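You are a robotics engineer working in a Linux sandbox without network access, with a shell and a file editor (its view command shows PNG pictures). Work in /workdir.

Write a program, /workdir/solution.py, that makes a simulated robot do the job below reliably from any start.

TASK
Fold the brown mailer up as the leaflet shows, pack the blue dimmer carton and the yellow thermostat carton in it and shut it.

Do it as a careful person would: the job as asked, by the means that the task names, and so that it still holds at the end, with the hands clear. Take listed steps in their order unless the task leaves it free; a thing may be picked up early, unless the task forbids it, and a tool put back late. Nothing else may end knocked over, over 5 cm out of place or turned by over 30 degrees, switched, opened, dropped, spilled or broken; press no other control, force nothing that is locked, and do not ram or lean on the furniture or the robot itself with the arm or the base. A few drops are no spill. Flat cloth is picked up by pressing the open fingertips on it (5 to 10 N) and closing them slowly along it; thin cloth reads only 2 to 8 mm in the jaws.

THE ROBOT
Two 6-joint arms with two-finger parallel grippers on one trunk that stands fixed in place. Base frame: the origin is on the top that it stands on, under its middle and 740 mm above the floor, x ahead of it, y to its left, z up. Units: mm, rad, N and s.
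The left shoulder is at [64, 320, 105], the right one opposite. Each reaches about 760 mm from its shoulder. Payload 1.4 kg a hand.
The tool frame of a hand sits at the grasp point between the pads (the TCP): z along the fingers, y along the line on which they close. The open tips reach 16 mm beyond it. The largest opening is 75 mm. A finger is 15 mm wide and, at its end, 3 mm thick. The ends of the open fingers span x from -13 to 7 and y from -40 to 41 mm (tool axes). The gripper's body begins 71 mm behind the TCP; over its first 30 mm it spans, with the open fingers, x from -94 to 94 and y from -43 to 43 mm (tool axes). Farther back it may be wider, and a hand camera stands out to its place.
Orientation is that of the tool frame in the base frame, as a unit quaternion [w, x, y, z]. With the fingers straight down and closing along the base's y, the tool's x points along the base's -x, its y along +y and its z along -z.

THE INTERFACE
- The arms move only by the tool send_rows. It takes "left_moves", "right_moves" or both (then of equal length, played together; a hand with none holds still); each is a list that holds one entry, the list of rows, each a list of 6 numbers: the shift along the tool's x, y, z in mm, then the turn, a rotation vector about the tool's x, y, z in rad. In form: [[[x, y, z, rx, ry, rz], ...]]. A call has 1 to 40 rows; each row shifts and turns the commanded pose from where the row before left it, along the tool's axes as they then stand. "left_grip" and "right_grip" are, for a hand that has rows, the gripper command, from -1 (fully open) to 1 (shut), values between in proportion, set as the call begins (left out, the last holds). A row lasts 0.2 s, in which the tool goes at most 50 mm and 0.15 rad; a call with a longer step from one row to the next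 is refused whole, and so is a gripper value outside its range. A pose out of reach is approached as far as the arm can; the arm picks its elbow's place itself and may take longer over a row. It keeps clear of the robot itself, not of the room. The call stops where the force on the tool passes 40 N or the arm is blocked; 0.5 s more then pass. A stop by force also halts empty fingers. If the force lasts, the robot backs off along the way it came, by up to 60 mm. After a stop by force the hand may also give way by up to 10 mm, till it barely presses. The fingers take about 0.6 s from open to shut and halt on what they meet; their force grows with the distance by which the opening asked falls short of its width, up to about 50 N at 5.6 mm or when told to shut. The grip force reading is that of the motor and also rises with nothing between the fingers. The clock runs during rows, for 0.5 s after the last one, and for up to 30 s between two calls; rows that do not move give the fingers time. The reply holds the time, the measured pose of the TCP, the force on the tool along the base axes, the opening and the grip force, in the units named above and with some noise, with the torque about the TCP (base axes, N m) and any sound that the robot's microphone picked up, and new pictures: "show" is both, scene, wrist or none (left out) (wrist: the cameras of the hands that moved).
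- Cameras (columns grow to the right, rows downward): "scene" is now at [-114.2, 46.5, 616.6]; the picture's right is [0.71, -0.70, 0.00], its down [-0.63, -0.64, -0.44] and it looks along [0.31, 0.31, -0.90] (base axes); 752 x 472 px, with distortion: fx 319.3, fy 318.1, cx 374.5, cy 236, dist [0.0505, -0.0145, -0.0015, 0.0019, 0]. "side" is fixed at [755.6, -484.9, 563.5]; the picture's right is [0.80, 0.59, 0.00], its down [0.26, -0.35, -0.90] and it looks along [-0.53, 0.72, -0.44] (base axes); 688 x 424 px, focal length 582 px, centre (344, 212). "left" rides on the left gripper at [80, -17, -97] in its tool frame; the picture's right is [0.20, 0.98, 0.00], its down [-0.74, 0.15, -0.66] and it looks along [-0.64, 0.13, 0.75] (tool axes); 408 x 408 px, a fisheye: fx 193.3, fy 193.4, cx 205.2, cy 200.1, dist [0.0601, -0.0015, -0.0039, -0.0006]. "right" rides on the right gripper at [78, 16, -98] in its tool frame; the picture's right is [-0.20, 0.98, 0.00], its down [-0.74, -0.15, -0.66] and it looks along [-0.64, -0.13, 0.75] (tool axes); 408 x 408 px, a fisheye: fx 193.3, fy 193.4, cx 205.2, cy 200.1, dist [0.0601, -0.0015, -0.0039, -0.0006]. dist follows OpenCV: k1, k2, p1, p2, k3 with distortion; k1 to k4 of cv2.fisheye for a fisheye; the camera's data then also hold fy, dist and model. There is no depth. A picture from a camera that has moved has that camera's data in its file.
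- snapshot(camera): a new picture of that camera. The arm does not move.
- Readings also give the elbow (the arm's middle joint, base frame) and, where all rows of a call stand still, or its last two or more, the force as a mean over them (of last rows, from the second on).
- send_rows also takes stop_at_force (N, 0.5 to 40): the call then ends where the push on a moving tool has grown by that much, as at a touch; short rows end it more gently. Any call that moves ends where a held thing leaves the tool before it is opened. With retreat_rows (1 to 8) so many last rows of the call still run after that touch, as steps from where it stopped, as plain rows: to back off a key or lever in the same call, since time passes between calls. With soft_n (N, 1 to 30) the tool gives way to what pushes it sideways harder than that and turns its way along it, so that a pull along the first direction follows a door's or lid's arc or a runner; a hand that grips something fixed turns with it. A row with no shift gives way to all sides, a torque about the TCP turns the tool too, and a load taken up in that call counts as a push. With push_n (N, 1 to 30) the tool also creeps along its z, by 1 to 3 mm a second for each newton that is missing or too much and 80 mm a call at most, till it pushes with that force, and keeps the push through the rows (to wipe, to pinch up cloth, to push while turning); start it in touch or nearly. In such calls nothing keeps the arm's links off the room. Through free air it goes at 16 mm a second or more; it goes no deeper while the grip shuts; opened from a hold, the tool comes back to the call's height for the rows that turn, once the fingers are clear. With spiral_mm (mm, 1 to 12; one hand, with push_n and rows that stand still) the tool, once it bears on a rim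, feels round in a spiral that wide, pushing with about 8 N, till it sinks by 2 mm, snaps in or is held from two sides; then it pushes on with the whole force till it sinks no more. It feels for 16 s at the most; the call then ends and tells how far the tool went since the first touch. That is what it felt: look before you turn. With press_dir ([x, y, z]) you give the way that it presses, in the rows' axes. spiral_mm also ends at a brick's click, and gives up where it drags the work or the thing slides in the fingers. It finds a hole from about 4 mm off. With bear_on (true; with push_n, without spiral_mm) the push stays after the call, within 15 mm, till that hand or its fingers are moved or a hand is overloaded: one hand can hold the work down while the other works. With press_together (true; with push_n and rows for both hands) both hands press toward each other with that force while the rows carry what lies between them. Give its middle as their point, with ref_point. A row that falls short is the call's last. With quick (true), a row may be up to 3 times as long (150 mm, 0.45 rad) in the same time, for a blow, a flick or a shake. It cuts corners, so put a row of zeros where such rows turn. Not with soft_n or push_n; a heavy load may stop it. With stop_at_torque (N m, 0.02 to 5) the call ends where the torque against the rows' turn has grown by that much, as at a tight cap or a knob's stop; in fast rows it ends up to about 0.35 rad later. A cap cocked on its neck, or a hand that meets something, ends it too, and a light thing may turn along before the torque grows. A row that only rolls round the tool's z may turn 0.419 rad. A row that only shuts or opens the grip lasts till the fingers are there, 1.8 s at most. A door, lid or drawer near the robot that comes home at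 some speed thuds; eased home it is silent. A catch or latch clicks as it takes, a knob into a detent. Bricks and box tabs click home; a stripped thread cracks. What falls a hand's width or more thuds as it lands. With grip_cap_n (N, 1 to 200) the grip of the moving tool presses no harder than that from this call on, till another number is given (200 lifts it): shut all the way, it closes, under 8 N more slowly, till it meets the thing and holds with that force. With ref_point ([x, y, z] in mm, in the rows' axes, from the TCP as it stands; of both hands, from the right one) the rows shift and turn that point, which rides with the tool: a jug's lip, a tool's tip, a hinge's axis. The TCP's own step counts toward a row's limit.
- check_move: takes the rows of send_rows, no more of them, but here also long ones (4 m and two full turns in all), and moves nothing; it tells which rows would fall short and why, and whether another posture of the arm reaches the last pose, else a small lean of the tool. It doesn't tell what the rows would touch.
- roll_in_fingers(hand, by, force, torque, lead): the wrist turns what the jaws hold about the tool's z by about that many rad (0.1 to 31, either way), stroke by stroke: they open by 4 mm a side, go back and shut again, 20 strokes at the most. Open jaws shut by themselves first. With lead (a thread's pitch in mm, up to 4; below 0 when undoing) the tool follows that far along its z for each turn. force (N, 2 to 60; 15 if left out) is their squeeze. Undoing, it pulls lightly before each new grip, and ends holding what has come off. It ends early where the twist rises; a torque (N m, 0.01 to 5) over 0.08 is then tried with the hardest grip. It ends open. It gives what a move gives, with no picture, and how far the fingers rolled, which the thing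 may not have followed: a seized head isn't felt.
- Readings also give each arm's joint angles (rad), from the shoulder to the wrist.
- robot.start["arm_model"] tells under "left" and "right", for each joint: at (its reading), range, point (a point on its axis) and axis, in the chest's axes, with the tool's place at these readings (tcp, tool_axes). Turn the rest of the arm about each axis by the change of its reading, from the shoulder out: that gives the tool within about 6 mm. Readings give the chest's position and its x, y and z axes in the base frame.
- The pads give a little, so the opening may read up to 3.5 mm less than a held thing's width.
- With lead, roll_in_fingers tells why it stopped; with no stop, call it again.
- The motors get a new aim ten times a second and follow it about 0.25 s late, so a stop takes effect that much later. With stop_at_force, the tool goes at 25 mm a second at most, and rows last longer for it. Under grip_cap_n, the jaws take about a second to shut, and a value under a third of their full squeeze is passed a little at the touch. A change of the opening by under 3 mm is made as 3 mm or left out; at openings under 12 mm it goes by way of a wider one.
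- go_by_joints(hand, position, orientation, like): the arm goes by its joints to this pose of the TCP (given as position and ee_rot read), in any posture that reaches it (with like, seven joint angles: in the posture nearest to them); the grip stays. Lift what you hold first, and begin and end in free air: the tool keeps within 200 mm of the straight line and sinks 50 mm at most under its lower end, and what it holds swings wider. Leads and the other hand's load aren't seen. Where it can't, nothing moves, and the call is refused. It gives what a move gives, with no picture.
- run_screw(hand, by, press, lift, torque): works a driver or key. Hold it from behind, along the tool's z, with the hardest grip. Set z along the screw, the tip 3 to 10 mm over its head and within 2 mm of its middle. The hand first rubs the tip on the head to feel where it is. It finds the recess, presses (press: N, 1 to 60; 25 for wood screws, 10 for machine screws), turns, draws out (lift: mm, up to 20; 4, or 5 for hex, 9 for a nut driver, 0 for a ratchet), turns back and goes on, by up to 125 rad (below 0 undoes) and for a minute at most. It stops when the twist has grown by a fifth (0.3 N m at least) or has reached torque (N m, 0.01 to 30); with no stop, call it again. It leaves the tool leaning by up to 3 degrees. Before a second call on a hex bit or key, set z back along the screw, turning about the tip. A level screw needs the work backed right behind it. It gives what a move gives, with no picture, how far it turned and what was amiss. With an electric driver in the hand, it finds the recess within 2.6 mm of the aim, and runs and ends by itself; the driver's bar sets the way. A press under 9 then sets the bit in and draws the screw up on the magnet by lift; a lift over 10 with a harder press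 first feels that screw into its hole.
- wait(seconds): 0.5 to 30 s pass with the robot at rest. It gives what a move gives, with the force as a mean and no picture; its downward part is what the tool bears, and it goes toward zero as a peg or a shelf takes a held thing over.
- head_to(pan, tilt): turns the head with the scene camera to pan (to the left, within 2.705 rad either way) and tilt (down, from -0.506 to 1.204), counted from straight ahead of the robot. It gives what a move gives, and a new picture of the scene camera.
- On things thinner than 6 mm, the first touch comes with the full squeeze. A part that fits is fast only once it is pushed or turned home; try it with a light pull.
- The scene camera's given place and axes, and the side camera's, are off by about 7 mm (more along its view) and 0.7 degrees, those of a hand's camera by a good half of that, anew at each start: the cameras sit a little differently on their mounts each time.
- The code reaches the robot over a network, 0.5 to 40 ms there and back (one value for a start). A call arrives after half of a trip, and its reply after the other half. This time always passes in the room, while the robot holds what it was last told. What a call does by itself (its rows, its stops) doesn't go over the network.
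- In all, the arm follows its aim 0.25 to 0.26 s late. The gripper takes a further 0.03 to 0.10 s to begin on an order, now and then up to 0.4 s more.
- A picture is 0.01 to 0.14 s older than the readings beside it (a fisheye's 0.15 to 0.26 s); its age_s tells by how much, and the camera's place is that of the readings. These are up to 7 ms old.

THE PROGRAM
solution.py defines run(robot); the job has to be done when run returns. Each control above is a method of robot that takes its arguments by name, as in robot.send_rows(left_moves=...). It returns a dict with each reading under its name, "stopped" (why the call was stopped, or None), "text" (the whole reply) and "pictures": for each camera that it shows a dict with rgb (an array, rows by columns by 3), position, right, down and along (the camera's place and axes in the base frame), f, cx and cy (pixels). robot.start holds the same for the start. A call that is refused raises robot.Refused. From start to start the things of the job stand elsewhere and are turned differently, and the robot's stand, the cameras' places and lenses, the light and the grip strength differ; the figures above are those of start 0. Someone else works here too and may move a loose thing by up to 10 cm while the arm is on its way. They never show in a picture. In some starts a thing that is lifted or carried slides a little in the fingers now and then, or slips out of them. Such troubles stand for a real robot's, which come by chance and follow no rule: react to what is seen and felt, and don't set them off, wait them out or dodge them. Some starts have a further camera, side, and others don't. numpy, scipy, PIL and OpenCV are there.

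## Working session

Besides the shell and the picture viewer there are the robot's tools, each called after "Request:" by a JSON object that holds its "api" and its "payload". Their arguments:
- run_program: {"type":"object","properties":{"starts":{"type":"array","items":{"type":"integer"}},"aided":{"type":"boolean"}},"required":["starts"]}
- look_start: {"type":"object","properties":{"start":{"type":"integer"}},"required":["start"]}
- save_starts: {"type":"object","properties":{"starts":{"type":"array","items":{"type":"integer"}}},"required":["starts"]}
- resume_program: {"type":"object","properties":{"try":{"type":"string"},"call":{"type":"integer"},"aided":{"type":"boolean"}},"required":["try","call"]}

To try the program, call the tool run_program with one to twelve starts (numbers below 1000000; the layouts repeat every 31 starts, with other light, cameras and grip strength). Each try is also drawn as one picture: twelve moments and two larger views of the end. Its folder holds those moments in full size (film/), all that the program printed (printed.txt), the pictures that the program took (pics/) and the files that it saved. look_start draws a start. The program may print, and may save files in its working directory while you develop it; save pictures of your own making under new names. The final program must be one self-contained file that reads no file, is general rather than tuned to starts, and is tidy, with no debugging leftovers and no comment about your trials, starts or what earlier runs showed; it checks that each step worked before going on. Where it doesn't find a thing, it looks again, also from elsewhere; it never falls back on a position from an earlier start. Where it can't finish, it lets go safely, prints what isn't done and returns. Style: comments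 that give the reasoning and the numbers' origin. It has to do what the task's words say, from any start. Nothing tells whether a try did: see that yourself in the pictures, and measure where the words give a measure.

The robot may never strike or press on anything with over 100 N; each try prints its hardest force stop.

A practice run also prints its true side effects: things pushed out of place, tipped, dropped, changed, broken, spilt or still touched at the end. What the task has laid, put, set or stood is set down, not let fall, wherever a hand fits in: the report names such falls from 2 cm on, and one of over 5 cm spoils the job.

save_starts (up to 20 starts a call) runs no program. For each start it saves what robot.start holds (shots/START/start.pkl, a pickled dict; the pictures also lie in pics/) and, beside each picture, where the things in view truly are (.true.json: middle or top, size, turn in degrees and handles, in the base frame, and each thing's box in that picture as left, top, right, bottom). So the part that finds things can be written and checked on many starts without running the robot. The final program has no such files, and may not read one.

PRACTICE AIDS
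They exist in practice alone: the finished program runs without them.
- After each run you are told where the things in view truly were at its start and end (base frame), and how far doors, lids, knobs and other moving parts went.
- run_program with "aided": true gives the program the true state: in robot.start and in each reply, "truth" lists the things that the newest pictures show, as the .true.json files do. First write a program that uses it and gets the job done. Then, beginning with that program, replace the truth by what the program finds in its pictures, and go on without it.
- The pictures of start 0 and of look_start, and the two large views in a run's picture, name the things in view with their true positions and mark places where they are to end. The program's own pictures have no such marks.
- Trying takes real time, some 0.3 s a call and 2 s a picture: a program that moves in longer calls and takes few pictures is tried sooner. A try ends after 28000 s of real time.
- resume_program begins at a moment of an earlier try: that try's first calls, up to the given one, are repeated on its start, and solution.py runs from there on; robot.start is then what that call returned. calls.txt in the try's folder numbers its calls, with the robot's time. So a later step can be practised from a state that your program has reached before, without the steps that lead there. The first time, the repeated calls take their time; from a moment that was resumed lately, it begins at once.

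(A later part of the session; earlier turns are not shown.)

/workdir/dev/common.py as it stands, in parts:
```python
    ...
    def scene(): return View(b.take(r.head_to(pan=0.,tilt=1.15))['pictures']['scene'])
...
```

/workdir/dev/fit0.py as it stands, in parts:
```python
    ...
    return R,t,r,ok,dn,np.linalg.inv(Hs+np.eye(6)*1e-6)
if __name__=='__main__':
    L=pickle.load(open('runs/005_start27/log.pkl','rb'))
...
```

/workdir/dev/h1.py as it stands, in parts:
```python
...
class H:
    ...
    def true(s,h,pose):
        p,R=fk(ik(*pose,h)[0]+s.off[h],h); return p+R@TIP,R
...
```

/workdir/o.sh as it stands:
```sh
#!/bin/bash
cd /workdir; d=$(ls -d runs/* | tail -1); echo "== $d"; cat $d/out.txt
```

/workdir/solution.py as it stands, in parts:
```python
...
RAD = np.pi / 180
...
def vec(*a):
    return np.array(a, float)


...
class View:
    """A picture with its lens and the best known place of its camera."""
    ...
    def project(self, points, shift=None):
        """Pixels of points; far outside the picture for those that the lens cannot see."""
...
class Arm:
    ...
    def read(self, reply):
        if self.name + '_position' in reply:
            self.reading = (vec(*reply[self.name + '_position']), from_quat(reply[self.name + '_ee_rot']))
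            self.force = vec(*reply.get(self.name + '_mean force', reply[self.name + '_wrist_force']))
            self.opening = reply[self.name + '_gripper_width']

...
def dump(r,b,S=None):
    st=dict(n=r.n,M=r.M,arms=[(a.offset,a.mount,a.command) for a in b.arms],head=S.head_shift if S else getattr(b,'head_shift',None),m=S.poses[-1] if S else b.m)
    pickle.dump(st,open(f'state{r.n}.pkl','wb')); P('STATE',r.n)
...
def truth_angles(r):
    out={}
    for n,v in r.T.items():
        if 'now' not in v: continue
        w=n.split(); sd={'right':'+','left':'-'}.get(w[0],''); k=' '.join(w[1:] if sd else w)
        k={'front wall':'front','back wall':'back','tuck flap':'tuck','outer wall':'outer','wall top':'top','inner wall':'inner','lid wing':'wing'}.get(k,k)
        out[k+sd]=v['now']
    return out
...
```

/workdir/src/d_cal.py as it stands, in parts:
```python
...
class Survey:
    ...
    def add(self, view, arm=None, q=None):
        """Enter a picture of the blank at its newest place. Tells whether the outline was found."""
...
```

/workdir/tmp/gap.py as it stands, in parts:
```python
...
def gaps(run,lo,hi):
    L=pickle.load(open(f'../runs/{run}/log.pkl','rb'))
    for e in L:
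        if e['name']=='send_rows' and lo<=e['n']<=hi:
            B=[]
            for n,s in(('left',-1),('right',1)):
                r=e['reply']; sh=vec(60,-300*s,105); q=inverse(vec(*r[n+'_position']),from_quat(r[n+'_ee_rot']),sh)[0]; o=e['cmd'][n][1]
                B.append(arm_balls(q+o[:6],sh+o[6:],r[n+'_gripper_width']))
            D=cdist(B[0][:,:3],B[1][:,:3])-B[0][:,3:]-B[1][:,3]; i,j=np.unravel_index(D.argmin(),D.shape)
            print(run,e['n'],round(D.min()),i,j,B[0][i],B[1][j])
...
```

```bash
cd /workdir; ./o.sh | sed -E 's/ (l|r)(be|fe|iw|ow|wt)=[0-9]+//g; s/ (fw)=[0-9]+//g' | cut -c1-260; CROP=310,160,500,330 python3 dev/sheet.py L side 1 999 260 1950
```

```text
== runs/078_start8
521 seated: l [-15.4  62.5  43.2] e[-1.4 -1.5 -2.8] F[ 0.   2.5 -0.2] w0 r [ -2.3 -16.6 136.3] e[-3.7 -0.6 -4.8] F[-0.7  4.4  2.3] w69 | M[305.0, 3.0] -92.0 t0 bw=91 llw=101 l=43 rlw=103 tf=65
524 wedge 42 82 [-3.7  3.4 -2.7]: l [-15.4  61.9  44.6] e[-1.4  7.4 -1.1] F[-0.2  2.9  0.1] w0 r [ -2.  -17.5 128.3] e[-2.8 -6.2 -4.9] F[-0.3  1.5  2.6] w61 | M[305.0, 3.0] -92.0 t0 bw=91 llw=101 l=48 rlw=103 tf=82
527 wedge 47 100 [-3.9  1.7 -2.1]: l [-15.9  61.3  44.7] e[-1.9 13.2 -1. ] F[-0.1  5.8  0.2] w0 r [ -2.2 -20.1 117.7] e[ -3.4 -13.1  -8.1] F[0.3 0.2 4.1] w51 | M[305.0, 3.0] -92.0 t0 bw=91 llw=101 l=53 rlw=103 tf=102
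530 wedge 52 117 [-6.4 -0.8 -0.7]: l [-14.9  60.2  44.6] e[-1.3 17.3 -1.2] F[0.  7.6 0.9] w0 r [ -3.2 -23.8 110.2] e[ -7.3 -16.1  -9. ] F[-0.9 -1.6  4.6] w42 | M[307.0, 4.0] -93.0 t0 bw=91 llw=101 l=58 rlw=103 tf=115
533 wedge 61 117 [-7.3  0.5 -1.1]: l [-14.9  60.2  44.6] e[-1.3 17.3 -1.2] F[-0.5  5.4  0.6] w0 r [ -4.  -28.6  97.5] e[ -9.2 -13.3  -9.3] F[-2.1 -0.7  3.2] w42 | M[307.0, 4.0] -93.0 t0 bw=91 llw=101 l=64 rlw=103 tf=115
536 wedge 70 113 [-8.5  3.7  3.7]: l [-14.4  60.1  45.1] e[-1.7 15.1 -0.6] F[-0.2  4.   0.2] w0 r [ -4.1 -31.6  90. ] e[-10.4  -7.3  -2.8] F[-1.1 -0.6  4.9] w40 | M[308.0, 5.0] -93.0 t0 bw=91 llw=101 l=68 rlw=103 tf=115
541 free: l [-75.5  83.8 105.4] e[ 0.4 -2.2 -0.6] F[ 0.5 -3.6 -0.3] w0 r [ 38.2 -56.8 115.5] e[-4.1  2.4 -6. ] F[-0.6  0.6 -0.2] w55 | M[308.0, 1.0] -92.0 t0 bw=91 llw=101 l=63 rlw=103 tf=105
STATE 542
547 pressed: l [-77.3  85.8 105.7] e[ 0.3 -1.8 -0.3] F[ 0.4 -2.3 -0.7] w0 r [  4.8 -23.9  63.9] e[-15.7   9.6  21.3] F[-0.6  1.7 13. ] w0 | M[305.0, 1.0] -93.0 t0 bw=91 llw=101 l=91 rlw=103
552 end: l [-77.3  85.9 105.7] e[ 0.3 -1.7 -0.3] F[ 1. -2. -1.] w0 r [  4.  -26.8 117.8] e[-1.4  2.9 -6.9] F[-2.7  2.4  2. ] w0 | M[305.0, 1.0] -93.0 t0 bw=91 llw=101 l=91 rlw=103
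STATE 553
calls 553 t 788.6 cpu 0
9
```

View /workdir/tmp/s.png

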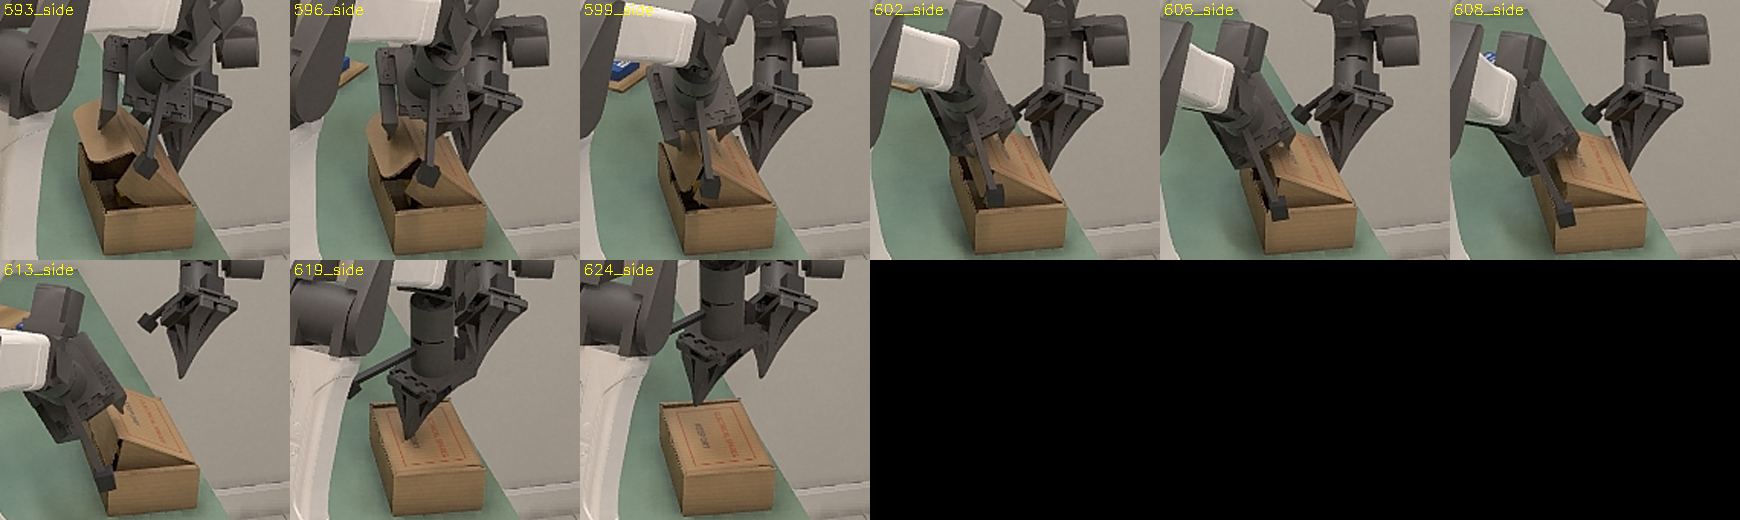

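```bash
cd /workdir
ls shots/0 shots/0/pics; python3 - <<'E'
import json,glob,cv2,numpy as np
ims=[]
for s in (0,2,3,15,22,9):
    im=cv2.imread(glob.glob(f'/workdir/shots/{s}/pics/*scene.png')[0]); cv2.putText(im,str(s),(5,25),0,.9,(0,255,255),2); ims.append(im)
cv2.imwrite('/workdir/tmp/s.png',np.vstack([np.hstack(ims[i:i+2]) for i in (0,2,4)]))
names={}
for s in range(31):
    for f in glob.glob(f'/workdir/shots/{s}/pics/*.true.json'):
        d=json.load(open(f)); d=d if isinstance(d,list) else d.get('things',d)
        for t in d:
            if 'mailer' not in t['name']: names.setdefault(t['name'],set()).add(s)
print({k:len(v) for k,v in names.items()})
E
ls -ld --time-style=full-iso runs/06* runs/07* | awk '{print $7,$9}' | cut -c1-8,19- | tr '\n' ' '
```

```text
shots/0:
pics
start.pkl

shots/0/pics:
000_left.json
000_left.png
000_left.true.json
000_right.json
000_right.png
000_right.true.json
000_scene.json
000_scene.png
000_scene.true.json
000_side.json
000_side.png
000_side.true.json
{'blue dimmer carton': 31, 'yellow thermostat carton': 31, 'order board': 17, 'left module board': 1, 'white switch module': 1}
19:17:53 runs/060_start8 19:30:16 runs/061_start8 19:40:01 runs/062_start8 19:45:21 runs/063_start8 19:49:28 runs/064_start8 19:52:15 runs/065_start8 19:54:44 runs/066_start8 19:58:42 runs/067_start8 20:03:07 runs/068_start8 20:10:29 runs/069_start8 20:21:30 runs/070_start8 20:27:21 runs/071_start8 20:33:30 runs/072_start8 20:37:52 runs/073_start8 20:53:31 runs/074_start8 21:02:11 runs/075_start8 21:05:05 runs/076_start8 21:14:38 runs/077_start8 21:25:31 runs/078_start8 
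```

View /workdir/tmp/s.png

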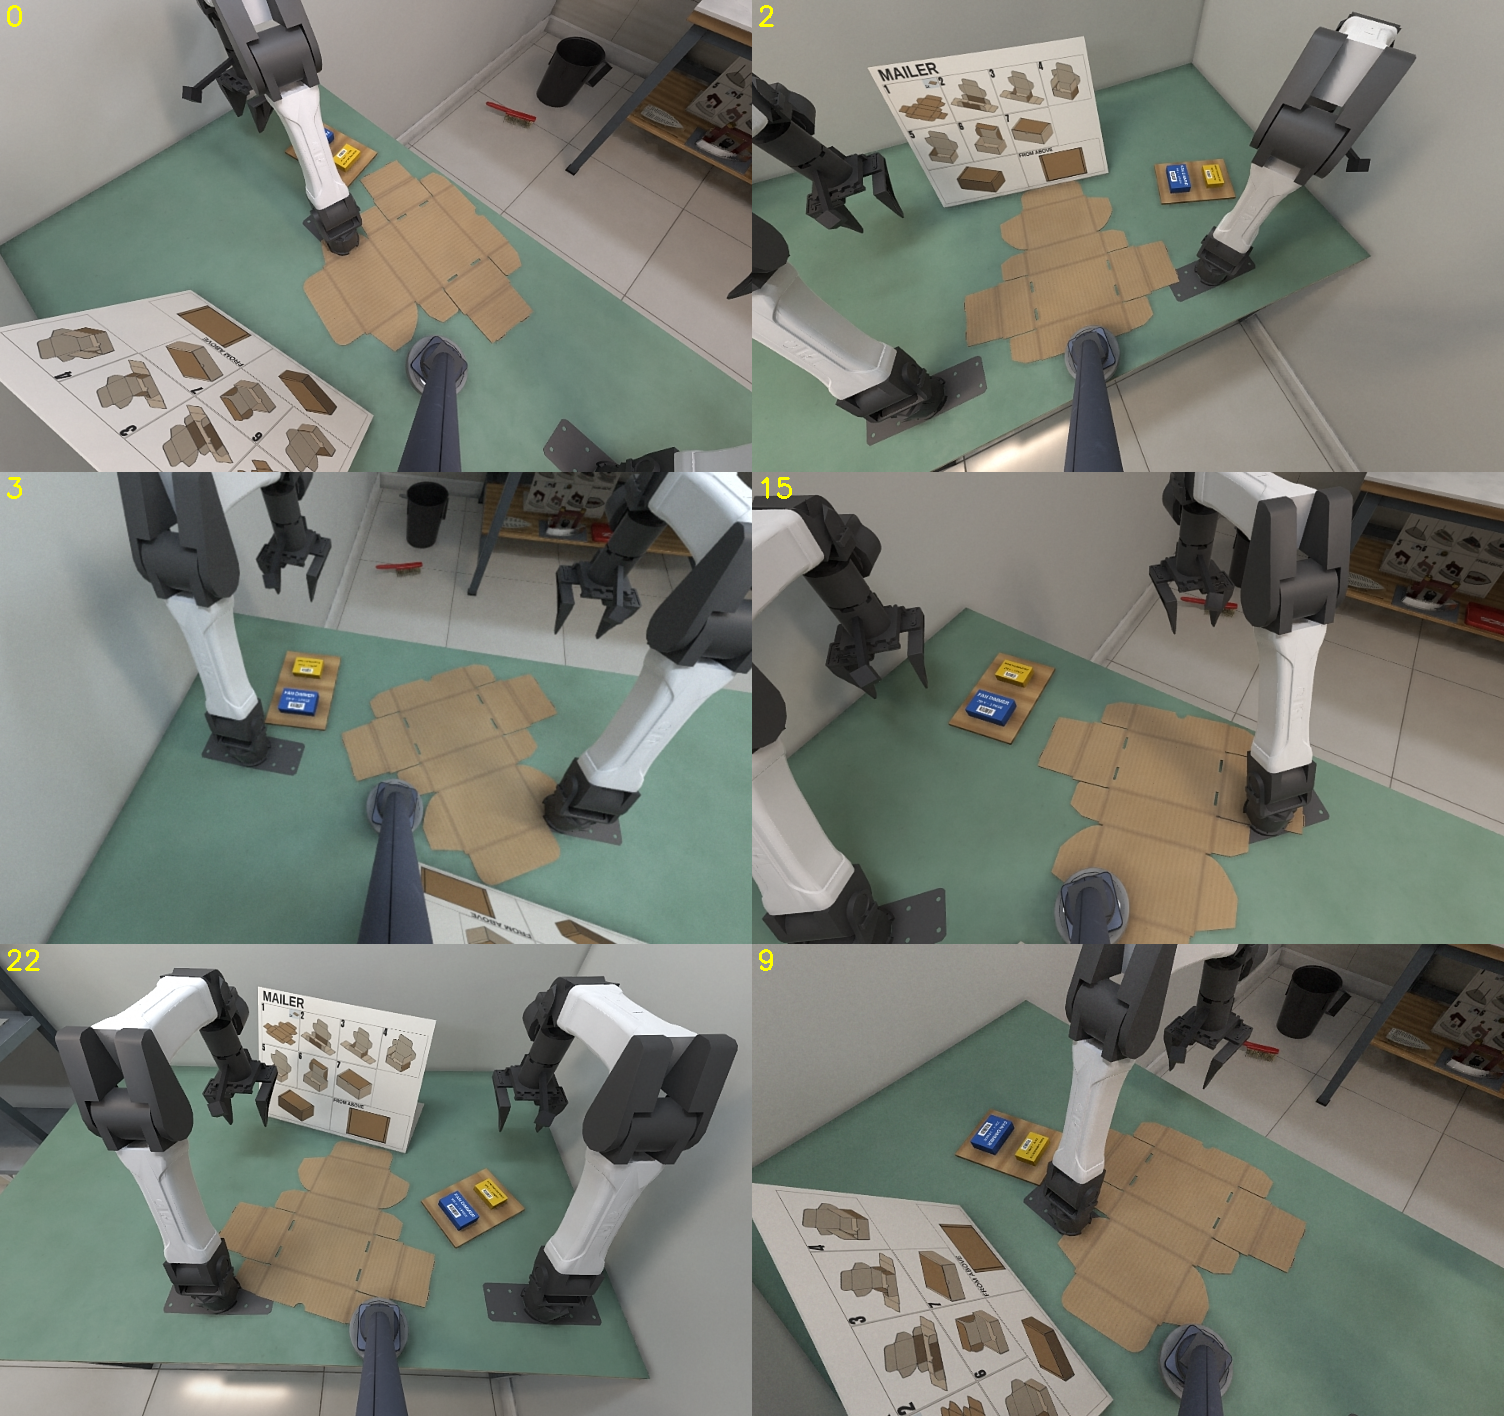

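```bash
cd /workdir; cat > tmp/top.py <<'E'
import sys,pickle,json,glob; sys.path.insert(0,'/workdir'); import os; os.chdir('/workdir/tmp')
from solution import *
res=5.5
xs=np.arange(750,-450,-res); ys=np.arange(880,-700,-res)
G=np.stack(np.meshgrid(xs,ys,indexing='ij')+[np.zeros((len(xs),len(ys)))],-1) if isinstance(np.meshgrid(xs,ys),list) else np.stack(list(np.meshgrid(xs,ys,indexing='ij'))+[np.zeros((len(xs),len(ys)))],-1)
px=lambda p:(int((880-p[1])/res),int((750-p[0])/res))
ims=[]
for s in range(31):
    st=pickle.load(open(f'../shots/{s}/start.pkl','rb')); v=View(st['pictures']['scene']); uv=v.project(G).astype(np.float32)
    im=cv2.remap(v.rgb[...,::-1].copy(),uv[...,0],uv[...,1],cv2.INTER_LINEAR)
    for p in ((60,300),(60,-300),(25,0)): cv2.circle(im,px(p),9,(0,0,255),1)
    cv2.circle(im,px((290,0)),3,(255,0,255),-1)
    for a in('left','right'): cv2.circle(im,px(st[a+'_position']),4,(255,255,0),1)
    cv2.putText(im,str(s),(5,20),0,.7,(0,255,255),2); ims.append(im)
ims+=[ims[0]*0]*4
cv2.imwrite('s.png',np.vstack([np.hstack(ims[i:i+7]) for i in range(0,35,7)]))
E
python3 tmp/top.py
```

```text
(no output)
```

View /workdir/tmp/s.png

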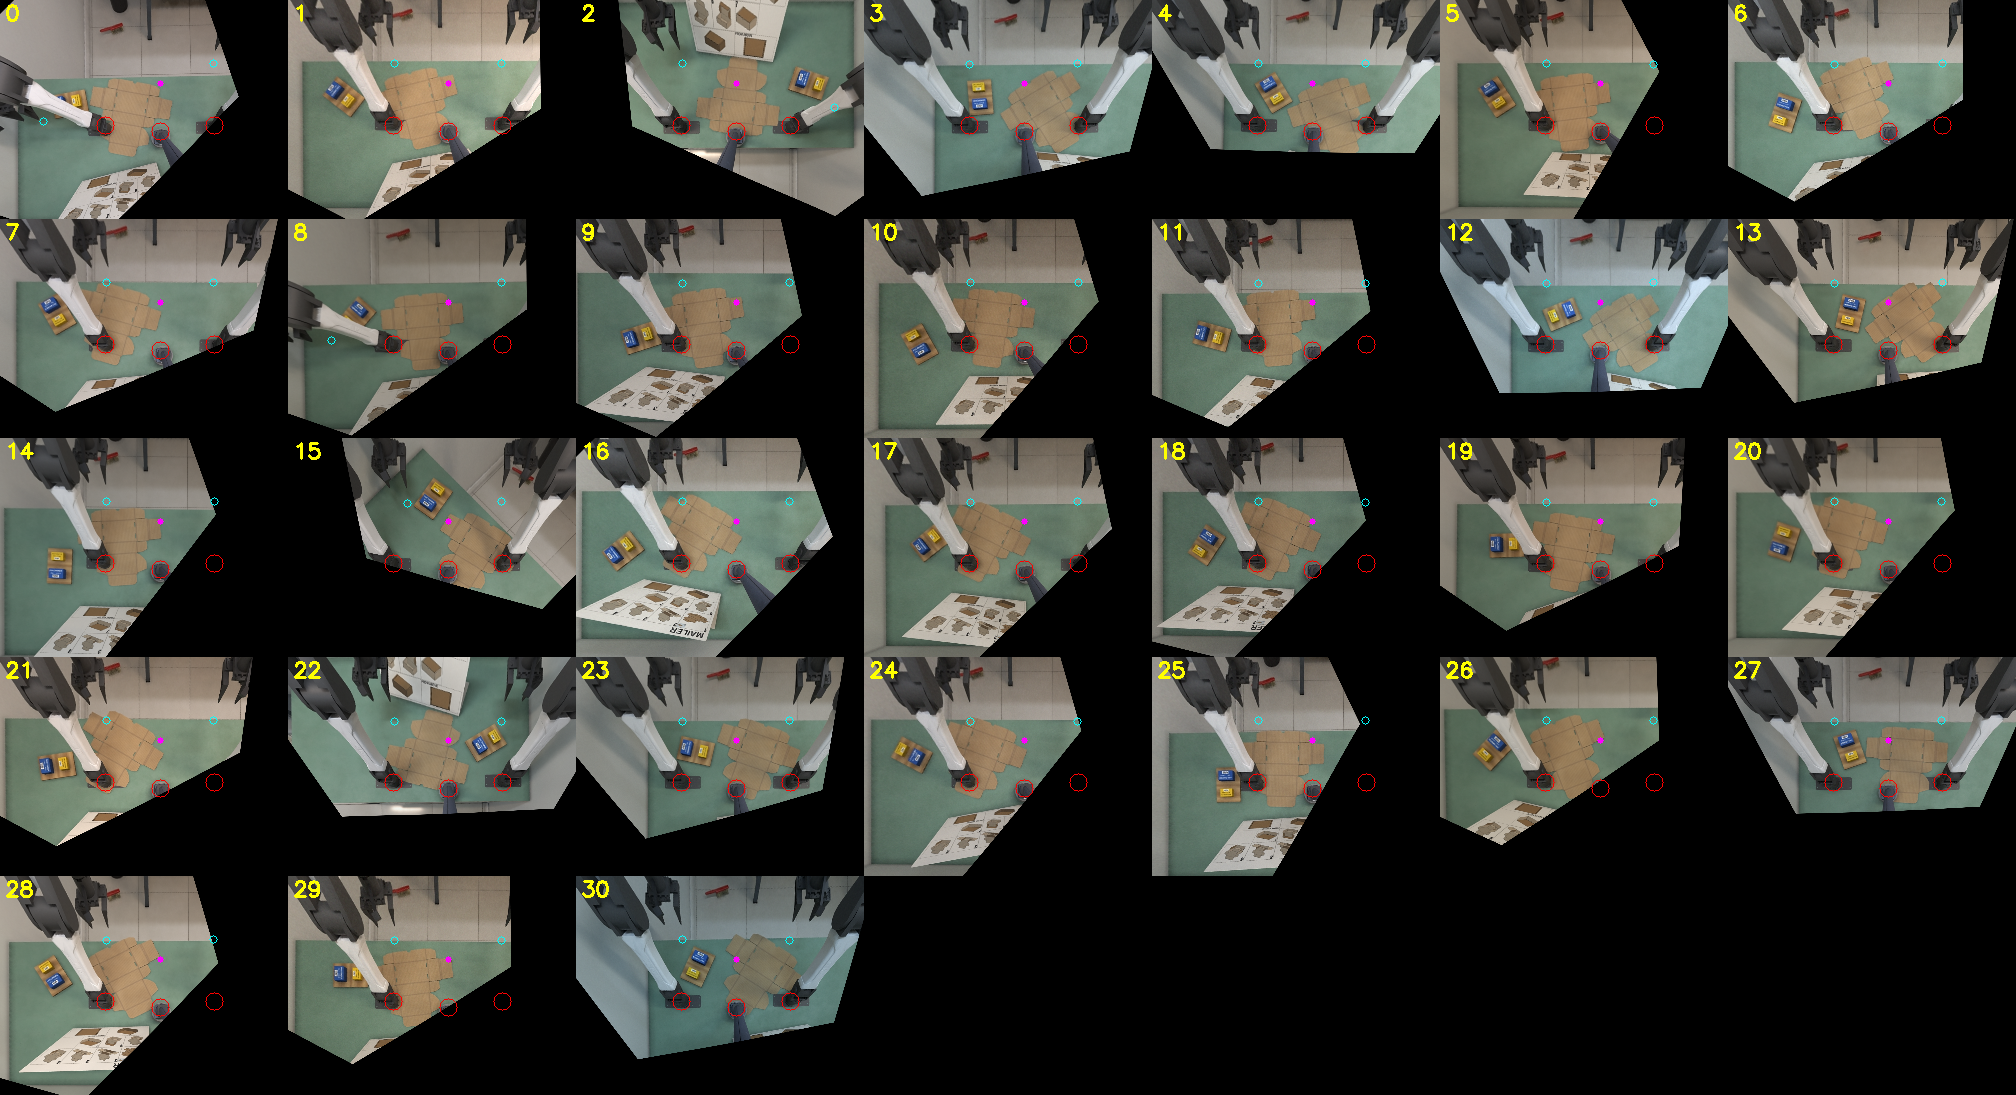

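```bash
cd /workdir; ls -t dev | head -20; for f in $(ls -t dev/x*.py | sed -n 2,7p); do echo "# $f"; cat $f | cut -c1-220; done | head -120; cat tmp/dry.py
```

```text
x8.py
x11.py
x10.py
common.py
harness.py
x9.py
x5.py
x7.py
x4.py
x6.py
coll.py
x3b.py
x3.py
x2.py
x1.py
e2.py
h1.py
sheet.py
cal0.py
arm.py
# dev/x11.py
def ex(r):
    b=resume(r); L,R=b.arms; b.cams=[]; b.who='r'
    A=Hand(b,R,b.M,1); across=(62,140,-40,0); p=vec(24,-35,68)
    for hold in (0,0,4,8):
        if hold or r.n>578: A.go((p+10*UP,across),(p,across,-6*UP),step=6)
        if hold: r.wait(seconds=hold)
        b.note(f'held {hold}')
        A.go((p,across),(p+50*UP,across),step=5); r.wait(seconds=2); b.note('free')
run=main(ex)
# dev/x10.py
def ex(r):
    b=resume(r); L,R=b.arms; b.cams=[]; b.who=''; real=type(r._r).__name__!='Fake'
    if not real: b.M.angles={}
    b.M.angles.update(back=89,front=89,lid=0,tuck=0,**{k+s:90 for k in('outer','top','inner','front ear','back ear') for s in '+-'})
    A,B=Hand(b,R,b.M,1),Hand(b,L,b.M,-1)
    take_wings(B)
    def gripped(angle, x=54):
        point, R = on_lid('tuck', x, 263, tuck=angle)
        return point, R @ from_the_side(2)
    A.reach(*gripped(0, 102), 60); A.go(gripped(0), step=15)
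    a0=0
    for hold in (0,5,15,40):
        A.grip(*gripped(a0), 'tuck')
        A.go(*((*gripped(a), -3 * UP) for a in np.linspace(a0, 108, 5)), step=10)
        if hold: r.wait(seconds=hold/2); r.wait(seconds=hold/2)
        b.note(f'held {hold}')
        A.go(gripped(90),step=10); A.go(gripped(75),opening=60,rest=3); b.note('free')
        a0=r.ang('tuck flap') if real else 60
        if not a0>0: a0=65
        A.go(gripped(a0))
    A.go(gripped(a0,100)); take_wings(A); a0=0
    for hold in (0,10,40):
        A.grip(*on_wing(a0),'wing')
        A.go(*((*on_wing(a), -1.5 * UP) for a in np.linspace(a0,110,5)), step=12)
        if hold: r.wait(seconds=hold/2); r.wait(seconds=hold/2)
        b.note(f'held {hold}')
        A.go(on_wing(85),step=10); A.go(on_wing(70),opening=50,rest=3); b.note('free')
        a0=r.ang('right lid wing') if real else 60
        if not a0>0: a0=65
        A.go(on_wing(a0))
run=main(ex)
# dev/x9.py
def ex(r):
    b=restore(r); L,R=b.arms; w=Work(b,b.m,1); away=vec(0,1,0); hinge=vec(0,236.2,0); length=55.3
    steep=(25,90,0,0); on=vec(0,170,4)
    b.move({L:w.at(on+45*UP,steep)},swing=True,grip={L:0}); w.hold(on,steep,vec(0,5,-22))
    for wd,t,pi in [(30,5,0),(30,20,0),(30,12,10),(0,5,0),(0,20,0),(0,12,10)]:
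      s=f'w{wd} t{t} p{pi}:'
      for f in (2,4,6):
        att=(t,-90,0,pi)
        def edge(a,push,lift,inward=0):
            ray,n=away*cosd(a)+UP*sind(a),UP*cosd(a)-away*sind(a); return hinge+ray*(length+2-inward)+UP,att,n*lift-ray*push
        bef=hinge+away*(length+14)+UP
        w.go((bef+20*UP,att),opening=wd,rest=0); b.touch({R:w.aim(bef,att)})
        w.go((bef,att,-5*UP),edge(0,3,-6,8),edge(0,f,-6),step=8)
        s+=f' | f{f}'
        for a,T in ((4,3),(11,5)):
            w.go(edge(a,f,T),step=14); shots(b,'right'); F=w.axes.T@R.force; an=r.ang('tuck flap')
            s+=f" a{an:.1f} N{F[1]*cosd(an)+F[2]*sind(an):.1f} T{F[1]*sind(an)-F[2]*cosd(an):.1f}"
        w.go(edge(3,1,0),(bef+15*UP,att),step=15,rest=0)
      P(s)
    b.note('end')
run=main(ex)
# dev/x5.py
def ex(r):
    b=restore(r); L,R=b.arms; m=b.m; W=rot_z(m[2])
    def look(t,*c): 
        shots(b,'scene',*c); r.rep(t,R)
    hold=at(m,[0,-25,5.5],50,90,0)
    def fing(p,t=12,pi=17): return lower(pit(at(m,vec(*p)+.5*UP,t,-90,0),pi),36)
    b.move({L:(hold[0]+40*UP,hold[1]),R:fing([0,303,40])},swing=True,grip={L:0,R:36})
    b.touch({R:fing([0,303,0])})
    b.move({L:hold},step=8,rest=0)
    b.move({L:L.loaded(hold,W@vec(0,6,-25)),R:R.loaded(fing([0,303,0]),-4*UP)},step=8)
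    def arc(a,rho): return vec(0,59+rho*cosd(a),rho*sind(a))
    def edge(a,rho,f,down=0): return R.loaded(fing(arc(a,rho)),-W@vec(0,cosd(a),sind(a))*f-UP*down)
    b.move({R:edge(0,232.5,8,4)},step=6)
    b.move({R:[edge(3,232.5,6),edge(12,231.5,6),edge(22,229,7),edge(31,225,7),edge(39,220,7)]},step=12); look('39','right')
    b.move({R:[edge(25,226,4),edge(8,230,2),fing([0,310,15]),fing([0,312,6],50,15)]},step=18); look('down','right')
    if r.ang('lid')<2: return
    b.move({R:[fing([0,266,6],50,15)]},step=12); look('under','right')
    b.move({R:[fing(arc(10,205),52,20),fing(arc(22,202),54,28)]},step=15); look('lift','right')
    def held(a,t,rho=208): return pit(at(m,arc(a,rho),t,-90,0),30)
    b.move({R:held(25,54,201)},grip={R:0},rest=4); look('grip','right','side'); dump(r,b)
    for a in (45,60,75,85):
        b.move({R:held(a,90-a)},step=15); look(f'swing{a}','side')
    dump(r,b)
    b.move({R:held(70,45,203)}); look('bendback','side')
    b.move({R:held(55,58,196)}); look('bendback','side')
    b.move({R:held(45,45,203)}); b.move({R:[]},grip={R:40},rest=3); b.move({R:held(40,45,260)}); look('open','side')
    dump(r,b)
run=main(ex)
# dev/x7.py
def ex(r):
    b=restore(r); L,R=b.arms; m=b.m; W=rot_z(m[2])
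    hold=at(m,[0,-25,5.5],50,90,0)
    def arc(a,rho): return vec(0,59+rho*cosd(a),rho*sind(a))
    b.move({L:(hold[0]+40*UP,hold[1])},swing=True,grip={L:0}); b.move({L:hold},step=8,rest=0); b.move({L:L.loaded(hold,W@vec(0,6,-25))},step=8)
    for w,t,pi,f in [(36,t,pi,f) for pi in (0,15) for t in (3,12,25) for f in (4,8)]+[(0,t,0,f) for t in(3,12) for f in (4,8)]:
        def fing(p): return lower(pit(at(m,vec(*p)+.5*UP,t,-90,0),pi),w)
        def edge(a,f,down=0): return R.loaded(fing(arc(a,232.5-a/8)),-W@vec(0,cosd(a),sind(a))*f-UP*down)
        b.move({R:fing([0,303,30])},swing=True,grip={R:w}); z=R.offset[8]
        b.touch({R:fing([0,303,0])}); z=R.offset[8]-z
        b.move({R:[R.loaded(fing([0,303,0]),-4*UP),edge(0,f+2,4)]},step=6); s=f'w{w} t{t} p{pi} f{f} dz{z:.1f} F{W.T@R.force} x{(W.T@R.pose()[0])[0]-(W.T@fing([0,0,0])[0])[0]:.0f}:'
        for a in (4,10,18):
            b.move({R:edge(a,f)},step=12); shots(b,'right'); s+=f" z{r.T['tuck flap']['centre'][2]:.0f} F{(W.T@R.force).round()}"
        P(s)
        b.move({R:[edge(2,2),fing([0,305,15])]},step=15)
    r.rep('end',R)
run=main(ex)
# dev/x4.py
def ex(r):
    b,S=prepare(r,vec(255,0,200*RAD))
    b.take(r.wait(seconds=.5)); dump(r,b,S); P(r.pose(),S.poses[-1])
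run=main(ex)
# dry run against an ideal robot: checks code, reach and row limits. dry.py START [x y yaw]
import sys,pickle,json,glob,os,numpy as np
sys.path.insert(0,'/workdir'); os.chdir('/workdir/tmp')
import solution as S
from scipy.spatial.transform import Rotation as Rot
class Fake:
    class Refused(Exception): pass
    def __init__(s,st):
        s.start=pickle.load(open(f'../shots/{st}/start.pkl','rb')); s.start['truth']=json.load(open(f'../shots/{st}/pics/000_scene.true.json'))['things']
        if len(sys.argv)>2:
            m=[t for t in s.start['truth'] if t['name']=='brown mailer'][0]; m['centre'][:2]=map(float,sys.argv[2:4]); m['yaw']=float(sys.argv[4])
        s.cur=dict(s.start); s.cur['stopped']=None; s.cur['text']=''; s.track=[]
    def send_rows(s,**k):
        for h in('left','right'):
            if h+'_moves' in k:
                p=np.array(s.cur[h+'_position'],float);R=S.from_quat(s.cur[h+'_ee_rot']); assert len(k[h+'_moves'][0])<=40
                if h+'_grip' in k: s.cur[h+'_gripper_width']=37.5*(1-k[h+'_grip'])
                for r in k[h+'_moves'][0]:
                    assert np.linalg.norm(r[:3])<=50 and np.linalg.norm(r[3:])<=.15,r
                    p=p+R@r[:3];R=R@S.rot(r[3:])
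                q=Rot.from_matrix(R).as_quat(); s.cur[h+'_position']=list(p); s.cur[h+'_ee_rot']=[q[3],*q[:3]]
        return dict(s.cur)
    def __getattr__(s,n): return lambda **k:dict(s.cur)
F=Fake(int(sys.argv[1]))
if hasattr(S,"STATE"):
    st=pickle.loads(S.STATE)
    for h,(o,m,c) in zip(("left","right"),st["arms"]):
        q=Rot.from_matrix(c[1]).as_quat()
        for d in (F.cur,F.start): d[h+"_position"]=list(c[0]); d[h+"_ee_rot"]=[q[3],*q[:3]]
_l=S.Arm.loaded
def _ld(s,p,f):
    if s.solve(_l(s,p,f))[1]<.02: S.P("LOADED OUT",p[0],f)
    return p
S.Arm.loaded=_ld
S.Body.holds=lambda *a,**k:True
S.run(F)
#S.run(Fake(int(sys.argv[1])))
t=open('out.txt').read().split('\n'); print('\n'.join(t[-int(os.environ.get('N',8)):]))
```

```bash
cd /workdir; ls runs/060_start8; for n in 047 052 056 057 060; do echo "== $n"; f=$(ls runs/${n}_start8/*.py 2>/dev/null); [ -n "$f" ] && awk '/^def ex\(r\)/{p=1} p' $f | cut -c1-240; done; cut -c1-200 runs/060_start8/out.txt | tail -32
```

```text
calls.txt
film
film.png
log.pkl
out.txt
pics
printed.txt
solution.py
state414.pkl
== 047
def ex(r):
    b=resume(r); L,R=b.arms; b.cams=[]; real=type(r._r).__name__!='Fake'; b.who='l'
    raise_front_wall(b,b.M,1); b.note('done'); park(b,L)
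    if real: see(b)
    dump(r,b); b.who='r'
    if b.M.angles['front']<60: return
    carry(b,b.M,1,vec(290,0,270*RAD)); park(b); b.note('done'); see(b); dump(r,b)
run=main(ex)
== 052
def ex(r):
    b=resume(r); L,R=b.arms; b.cams=[]; real=type(r._r).__name__!='Fake'; b.who='l'
    h=Hand(b,L,b.M,1); h.go((ON_FLOOR,LEANING),(ON_FLOOR+vec(-10,0,85),LEANING))
    holder,hand=Hand(b,R,b.M,-1),Hand(b,L,b.M,-1)
    hand.reach(vec(150,-100,90),(48,125,-90,0))
    holder.reach(ON_FLOOR+vec(-10,0,85),LEANING); holder.bear(ON_FLOOR,LEANING,-25*UP)
    fold_ears(hand); holder.go((ON_FLOOR,LEANING),(ON_FLOOR+vec(-10,0,85),LEANING)); b.note('ears')
    holder,hand=Hand(b,L,b.M,1),Hand(b,R,b.M,1)
    hand.reach(vec(225,-15,90),(40,180,-90,8))
    b.mark()
    draw_walls(holder); b.note('held','side'); b.mark(); b.who='r'
    roll_side(hand)
run=main(ex)
== 056
def ex(r):
    b=resume(r); L,R=b.arms; b.cams=[]; real=type(r._r).__name__!='Fake'; b.who='r'
    holder,hand=Hand(b,L,b.M,1),Hand(b,R,b.M,1)
    at=(0,None,-90,15)
    def fine(t):
        b.note(t)
        if real: P('   ',[r.ang(k) for k in ('right outer wall','right wall top','right inner wall','front wall','back wall')])
    hand.go((vec(90,-15,19),at),opening=30,rest=2)
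    hand.go((vec(90,-15,19),at),opening=0,rest=5); fine('pinch')
    hand.go((vec(90,-15,19),at),opening=0,rest=3,grip_cap_n=7); fine('light')
    for z in (10,4,-2):
        hand.go((vec(90,-15,z),at),step=3,rest=2); fine('down')
    hand.go((vec(90,-15,10),at),opening=30,rest=3,grip_cap_n=200); fine('open')
    b.mark()
    hand.go((vec(90,-15,85),at),rest=0)
    hand.go((vec(90,-15,75),at),opening=0,rest=2)
    hand.go((vec(90,-15,66),at),(vec(90,-15,66),at,-15*UP),step=5,rest=2); fine('top')
    hand.go((vec(90,-15,90),at)); fine('up'); b.mark()
run=main(ex)
== 057
def ex(r):
    b=resume(r); L,R=b.arms; b.cams=[]; real=type(r._r).__name__!='Fake'; b.who='l'
    l1,r1=Hand(b,L,b.M,1),Hand(b,R,b.M,1)
    across=(0,None,-90,24)
    r1.go((vec(90,-15,90),ASTRIDE),opening=40)
    r1.go((vec(90,-15,35),ASTRIDE),step=15); r1.grip(vec(90,-15,35),ASTRIDE,'wall')
    r1.go((vec(90,-15,35),ASTRIDE,-22*UP))
    l1.go((vec(-95,4,12),across),opening=40,rest=2,grip_cap_n=200); l1.go((vec(-98,4,90),across)); b.note('ears free')
    see(b)
    hand=Hand(b,L,b.M,-1); hand.opening=40
    hand.go((vec(150,-12,90),(4,180,-90,3)),opening=0)
    crease_side(hand); b.mark()
    roll_side(hand)
    r1.go((vec(90,-15,35),ASTRIDE)); r1.go((vec(90,-15,35),ASTRIDE),opening=30,rest=2); r1.go((vec(90,-15,90),ASTRIDE))
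    park(b); b.mark(); shots(b,'side')
run=main(ex)
== 060
def ex(r):
    b=resume(r); L,R=b.arms; b.cams=[]; real=type(r._r).__name__!='Fake'; b.who='l'
    r1=Hand(b,R,b.M,1); hand=Hand(b,L,b.M,-1); hand.opening=45
    hold=(0,None,-90,32)
    r1.go((vec(90,-15,35),ASTRIDE),opening=30,rest=2); r1.go((vec(90,-12,35),hold)); r1.grip(vec(90,-12,35),hold,'wall'); r1.go((vec(90,-12,35),hold,-10*UP))
    roll_side(hand)
    r1.go((vec(90,-12,35),hold)); r1.go((vec(90,-12,35),hold),opening=30,rest=2); r1.go((vec(90,-15,90),hold))
    park(b); b.mark(); shots(b,'side')
run=main(ex)
369 up: l [-111.   -17.4   78.6] e[-4.  -2.4 -5.4] F[-1.  -0.4 -1.6] w0 | M[298.0, -8.0] -91.0 t0 fw=88 lbe=87 lfe=88 liw=28 low=74 lwt=16 rbe=90 rfe=90 riw=89 rlw=2 row=90 rwt=92
371 rolled 34 58: l [-116.5  -15.6   75.5] e[0.  0.  3.6] F[-1.3  3.1  1. ] w34 | M[298.0, -8.0] -91.0 t0 fw=88 lbe=87 lfe=87 liw=39 low=69 lwt=23 rbe=90 rfe=90 riw=89 row=90 rwt=92
373 rolled 34 57: l [-89.7 -18.4  73.2] e[-1.8  4.   6. ] F[-1.9 -0.9  1.6] w34 | M[298.0, -8.0] -91.0 t0 fw=88 lbe=89 lfe=89 liw=39 low=87 lwt=23 rbe=90 rfe=90 riw=89 row=90 rwt=92
375 rolled 34 50: l [-86.4 -20.5  58.3] e[ 6.6 11.5 20.4] F[-1.8  0.5  5.9] w34 | M[298.0, -8.0] -91.0 t0 fw=88 lbe=90 lfe=90 liw=58 low=90 lwt=35 rbe=90 rfe=90 riw=89 row=90 rwt=92
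377 rolled 30 46: l [-86.9 -20.9  47.4] e[ 9.8 13.7 18.4] F[-2.1 -2.1  3.5] w28 | M[298.0, -8.0] -91.0 t0 fw=88 lbe=90 lfe=90 liw=69 low=90 lwt=64 rbe=90 rfe=90 riw=89 rlw=2 row=90 rwt=92
379 rolled 30 42: l [-84.7 -22.3  39.2] e[4.  7.6 9.3] F[-3.3 -2.6  1.6] w28 | M[298.0, -8.0] -91.0 t0 fw=88 lbe=90 lfe=90 liw=67 low=90 lwt=78 rbe=90 rfe=90 riw=89 rlw=2 row=90 rwt=92
381 rolled 48 38: l [-72.3 -24.6  39.1] e[-12.1  -9.4  -5.9] F[-4.2 -3.  -1.6] w48 | M[298.0, -8.0] -91.0 t0 bw=87 fw=88 lbe=90 lfe=90 liw=59 low=90 lwt=66 rbe=90 rfe=90 riw=89 row=90 rwt=92
383 rolled 36 26: l [-78.2 -22.8  28.9] e[-13.6  -8.6  -0.6] F[-4.  -2.7  2.1] w34 | M[298.0, -9.0] -91.0 t0 bw=87 fw=88 lbe=90 lfe=90 liw=67 low=90 lwt=80 rbe=90 rfe=90 riw=89 row=90 rwt=92
385 rolled 24 16: l [-86.2 -20.3  21.3] e[ 0.8 -5.3  4.7] F[-1.  -1.5  1.8] w25 | M[298.0, -10.0] -91.0 t0 fw=88 lbe=89 lfe=89 liw=73 low=89 lwt=90 rbe=90 rfe=90 riw=89 rlw=2 row=90 rwt=92
387 pinched: l [-92.4 -19.5  20.8] e[-0.4 -4.4  2.8] F[-0.9 -1.8  0.7] w8 | M[298.0, -9.0] -91.0 t0 fw=88 lbe=90 lfe=90 liw=110 low=90 lwt=71 rbe=90 rfe=90 riw=89 rlw=2 row=90 rwt=92
390 stroked: l [-92.3 -17.5  10.2] e[-0.3 -2.5 12.2] F[-0.4 -0.7  7.8] w9 | M[298.0, -9.0] -91.0 t0 fw=88 lbe=90 lfe=90 liw=101 low=90 lwt=80 rbe=90 rfe=90 riw=89 rlw=2 row=90 rwt=92
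393 pinched: l [-93.3 -18.9  11.9] e[-2.3 -3.9 -6.1] F[-1.1 -2.  -0.8] w8 | M[298.0, -8.0] -91.0 t1 fw=88 lbe=90 lfe=90 liw=101 low=90 lwt=79 rbe=90 rfe=90 riw=88 rlw=2 row=90 rwt=92
396 stroked: l [-93.1 -19.4   9.4] e[-2.1 -4.4 11.4] F[1.6 1.4 9.1] w9 | M[298.0, -8.0] -91.0 t0 fw=88 lbe=90 lfe=90 liw=101 low=90 lwt=80 rbe=90 rfe=90 riw=89 rlw=2 row=90 rwt=92
399 pinched: l [-92.6 -19.9  11.9] e[-2.6 -4.9 -6.1] F[ 0.1 -0.9 -0.4] w8 | M[298.0, -7.0] -91.0 t1 fw=88 lbe=90 lfe=90 liw=102 low=90 lwt=79 rbe=90 rfe=90 riw=89 rlw=2 row=90 rwt=92
402 stroked: l [-92.3 -20.    9.7] e[-2.3 -5.  11.7] F[1. 0. 9.] w9 | M[298.0, -7.0] -91.0 t0 fw=88 lbe=90 lfe=90 liw=101 low=90 lwt=79 rbe=90 rfe=90 riw=89 rlw=2 row=90 rwt=92
  ~~ call 406 : heard: click, click
408 pressed: l [-90.6 -17.3  89.8] e[-0.6 -2.3 -0.2] F[4.7 3.9 1.8] w0 | M[298.0, -7.0] -91.0 t0 fw=89 lbe=90 lfe=90 liw=94 low=90 lwt=85 rbe=90 rfe=90 riw=89 row=90 rwt=92
STATE 414
calls 415 t 562.2 cpu 1
```

```bash
cd /workdir; cat > tmp/data.py <<'E'
# dataset of head pictures with truth, from the logs
import sys,pickle,glob,os,numpy as np
sys.path.insert(0,'/workdir'); os.chdir('/workdir/tmp')
import solution as S
from solution import *
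class Rr: pass
def angles_of(truth):
    r=Rr(); r.T={t['name'].replace('brown mailer ',''):t for t in truth}; return truth_angles(r), r.T
def harvest(runs):
    out=[]
    for d in runs:
        try: log=pickle.load(open(d+'/log.pkl','rb'))
        except Exception: continue
        sts=glob.glob(d+'/state*.pkl'); last={}
        cur={}
        for e in log:
            r=e['reply']; cur.update({k:v for k,v in r.items() if k.endswith(('_position','_ee_rot','_gripper_width'))})
            for cam,pic in (r.get('pictures') or {}).items():
                if r.get('truth') and e['cmd'] and cam!='side':
                    a,T=angles_of(r['truth']); last.update(a)
                    if 'brown mailer' not in T: continue
                    m=T['brown mailer']
                    out.append(dict(run=os.path.basename(d),n=e['n'],cam=cam,pic=pic,angles=a,known=dict(last),pose=vec(*m['centre'][:2],m['yaw']*RAD),tilt=m['tilt'],T=T,read=dict(cur),cmd=e['cmd']))
    return out
if __name__=='__main__':
    D=harvest(sorted(glob.glob('../runs/0[4-7]*'))); pickle.dump(D,open('D.pkl','wb'))
    from collections import Counter; print(Counter((d['run'][:3],d['cam']) for d in D))
    st=pickle.load(open('../runs/060_start8/state414.pkl','rb')); print(st['head'])
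E
python3 tmp/data.py; python3 - <<'E'
import pickle,cv2,numpy as np
D=[d for d in pickle.load(open('/workdir/tmp/D.pkl','rb')) if d['cam']=='scene']
pick=[]
for run,k in (('047',0),('047',-1),('052',2),('056',-1),('057',0),('060',-1),('061',-1),('077',0),('078',0),('078',-1),('070',-1),('050',-1)):
    c=[d for d in D if d['run'][:3]==run]
    if c: pick.append(c[min(k,len(c)-1)])
ims=[]
for d in pick:
    im=cv2.resize(d['pic']['rgb'][70:330,210:540,::-1],None,fx=1.5,fy=1.5,interpolation=cv2.INTER_CUBIC); cv2.putText(im,f"{d['run'][:3]}/{d['n']}",(5,20),0,.7,(0,255,255),2); ims.append(im)
ims+=[ims[0]*0]*(12-len(ims))
cv2.imwrite('/workdir/tmp/s.png',np.vstack([np.hstack(ims[i:i+4]) for i in (0,4,8)]))
E
```

```text
Counter({('040', 'right'): 36, ('070', 'scene'): 34, ('057', 'scene'): 31, ('062', 'scene'): 30, ('051', 'scene'): 25, ('050', 'scene'): 24, ('053', 'scene'): 24, ('071', 'scene'): 23, ('073', 'scene'): 23, ('069', 'scene'): 22, ('072', 'scene'): 22, ('077', 'scene'): 22, ('049', 'scene'): 20, ('052', 'scene'): 20, ('063', 'scene'): 19, ('060', 'scene'): 18, ('067', 'scene'): 18, ('068', 'scene'): 17, ('041', 'scene'): 16, ('048', 'scene'): 16, ('059', 'scene'): 16, ('047', 'scene'): 15, ('075', 'scene'): 15, ('043', 'scene'): 14, ('046', 'scene'): 13, ('061', 'scene'): 12, ('078', 'scene'): 12, ('044', 'scene'): 11, ('056', 'scene'): 11, ('066', 'scene'): 11, ('074', 'scene'): 11, ('045', 'scene'): 10, ('076', 'scene'): 9, ('064', 'scene'): 8, ('054', 'scene'): 7, ('055', 'scene'): 6, ('058', 'scene'): 5, ('042', 'scene'): 3, ('040', 'scene'): 1, ('053', 'left'): 1, ('054', 'right'): 1, ('055', 'right'): 1, ('064', 'left'): 1, ('064', 'right'): 1, ('065', 'scene'): 1, ('066', 'left'): 1, ('066', 'right'): 1})
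[ 0.6 -6.5 -0.4  0.9 -0.2 -3. ]
```

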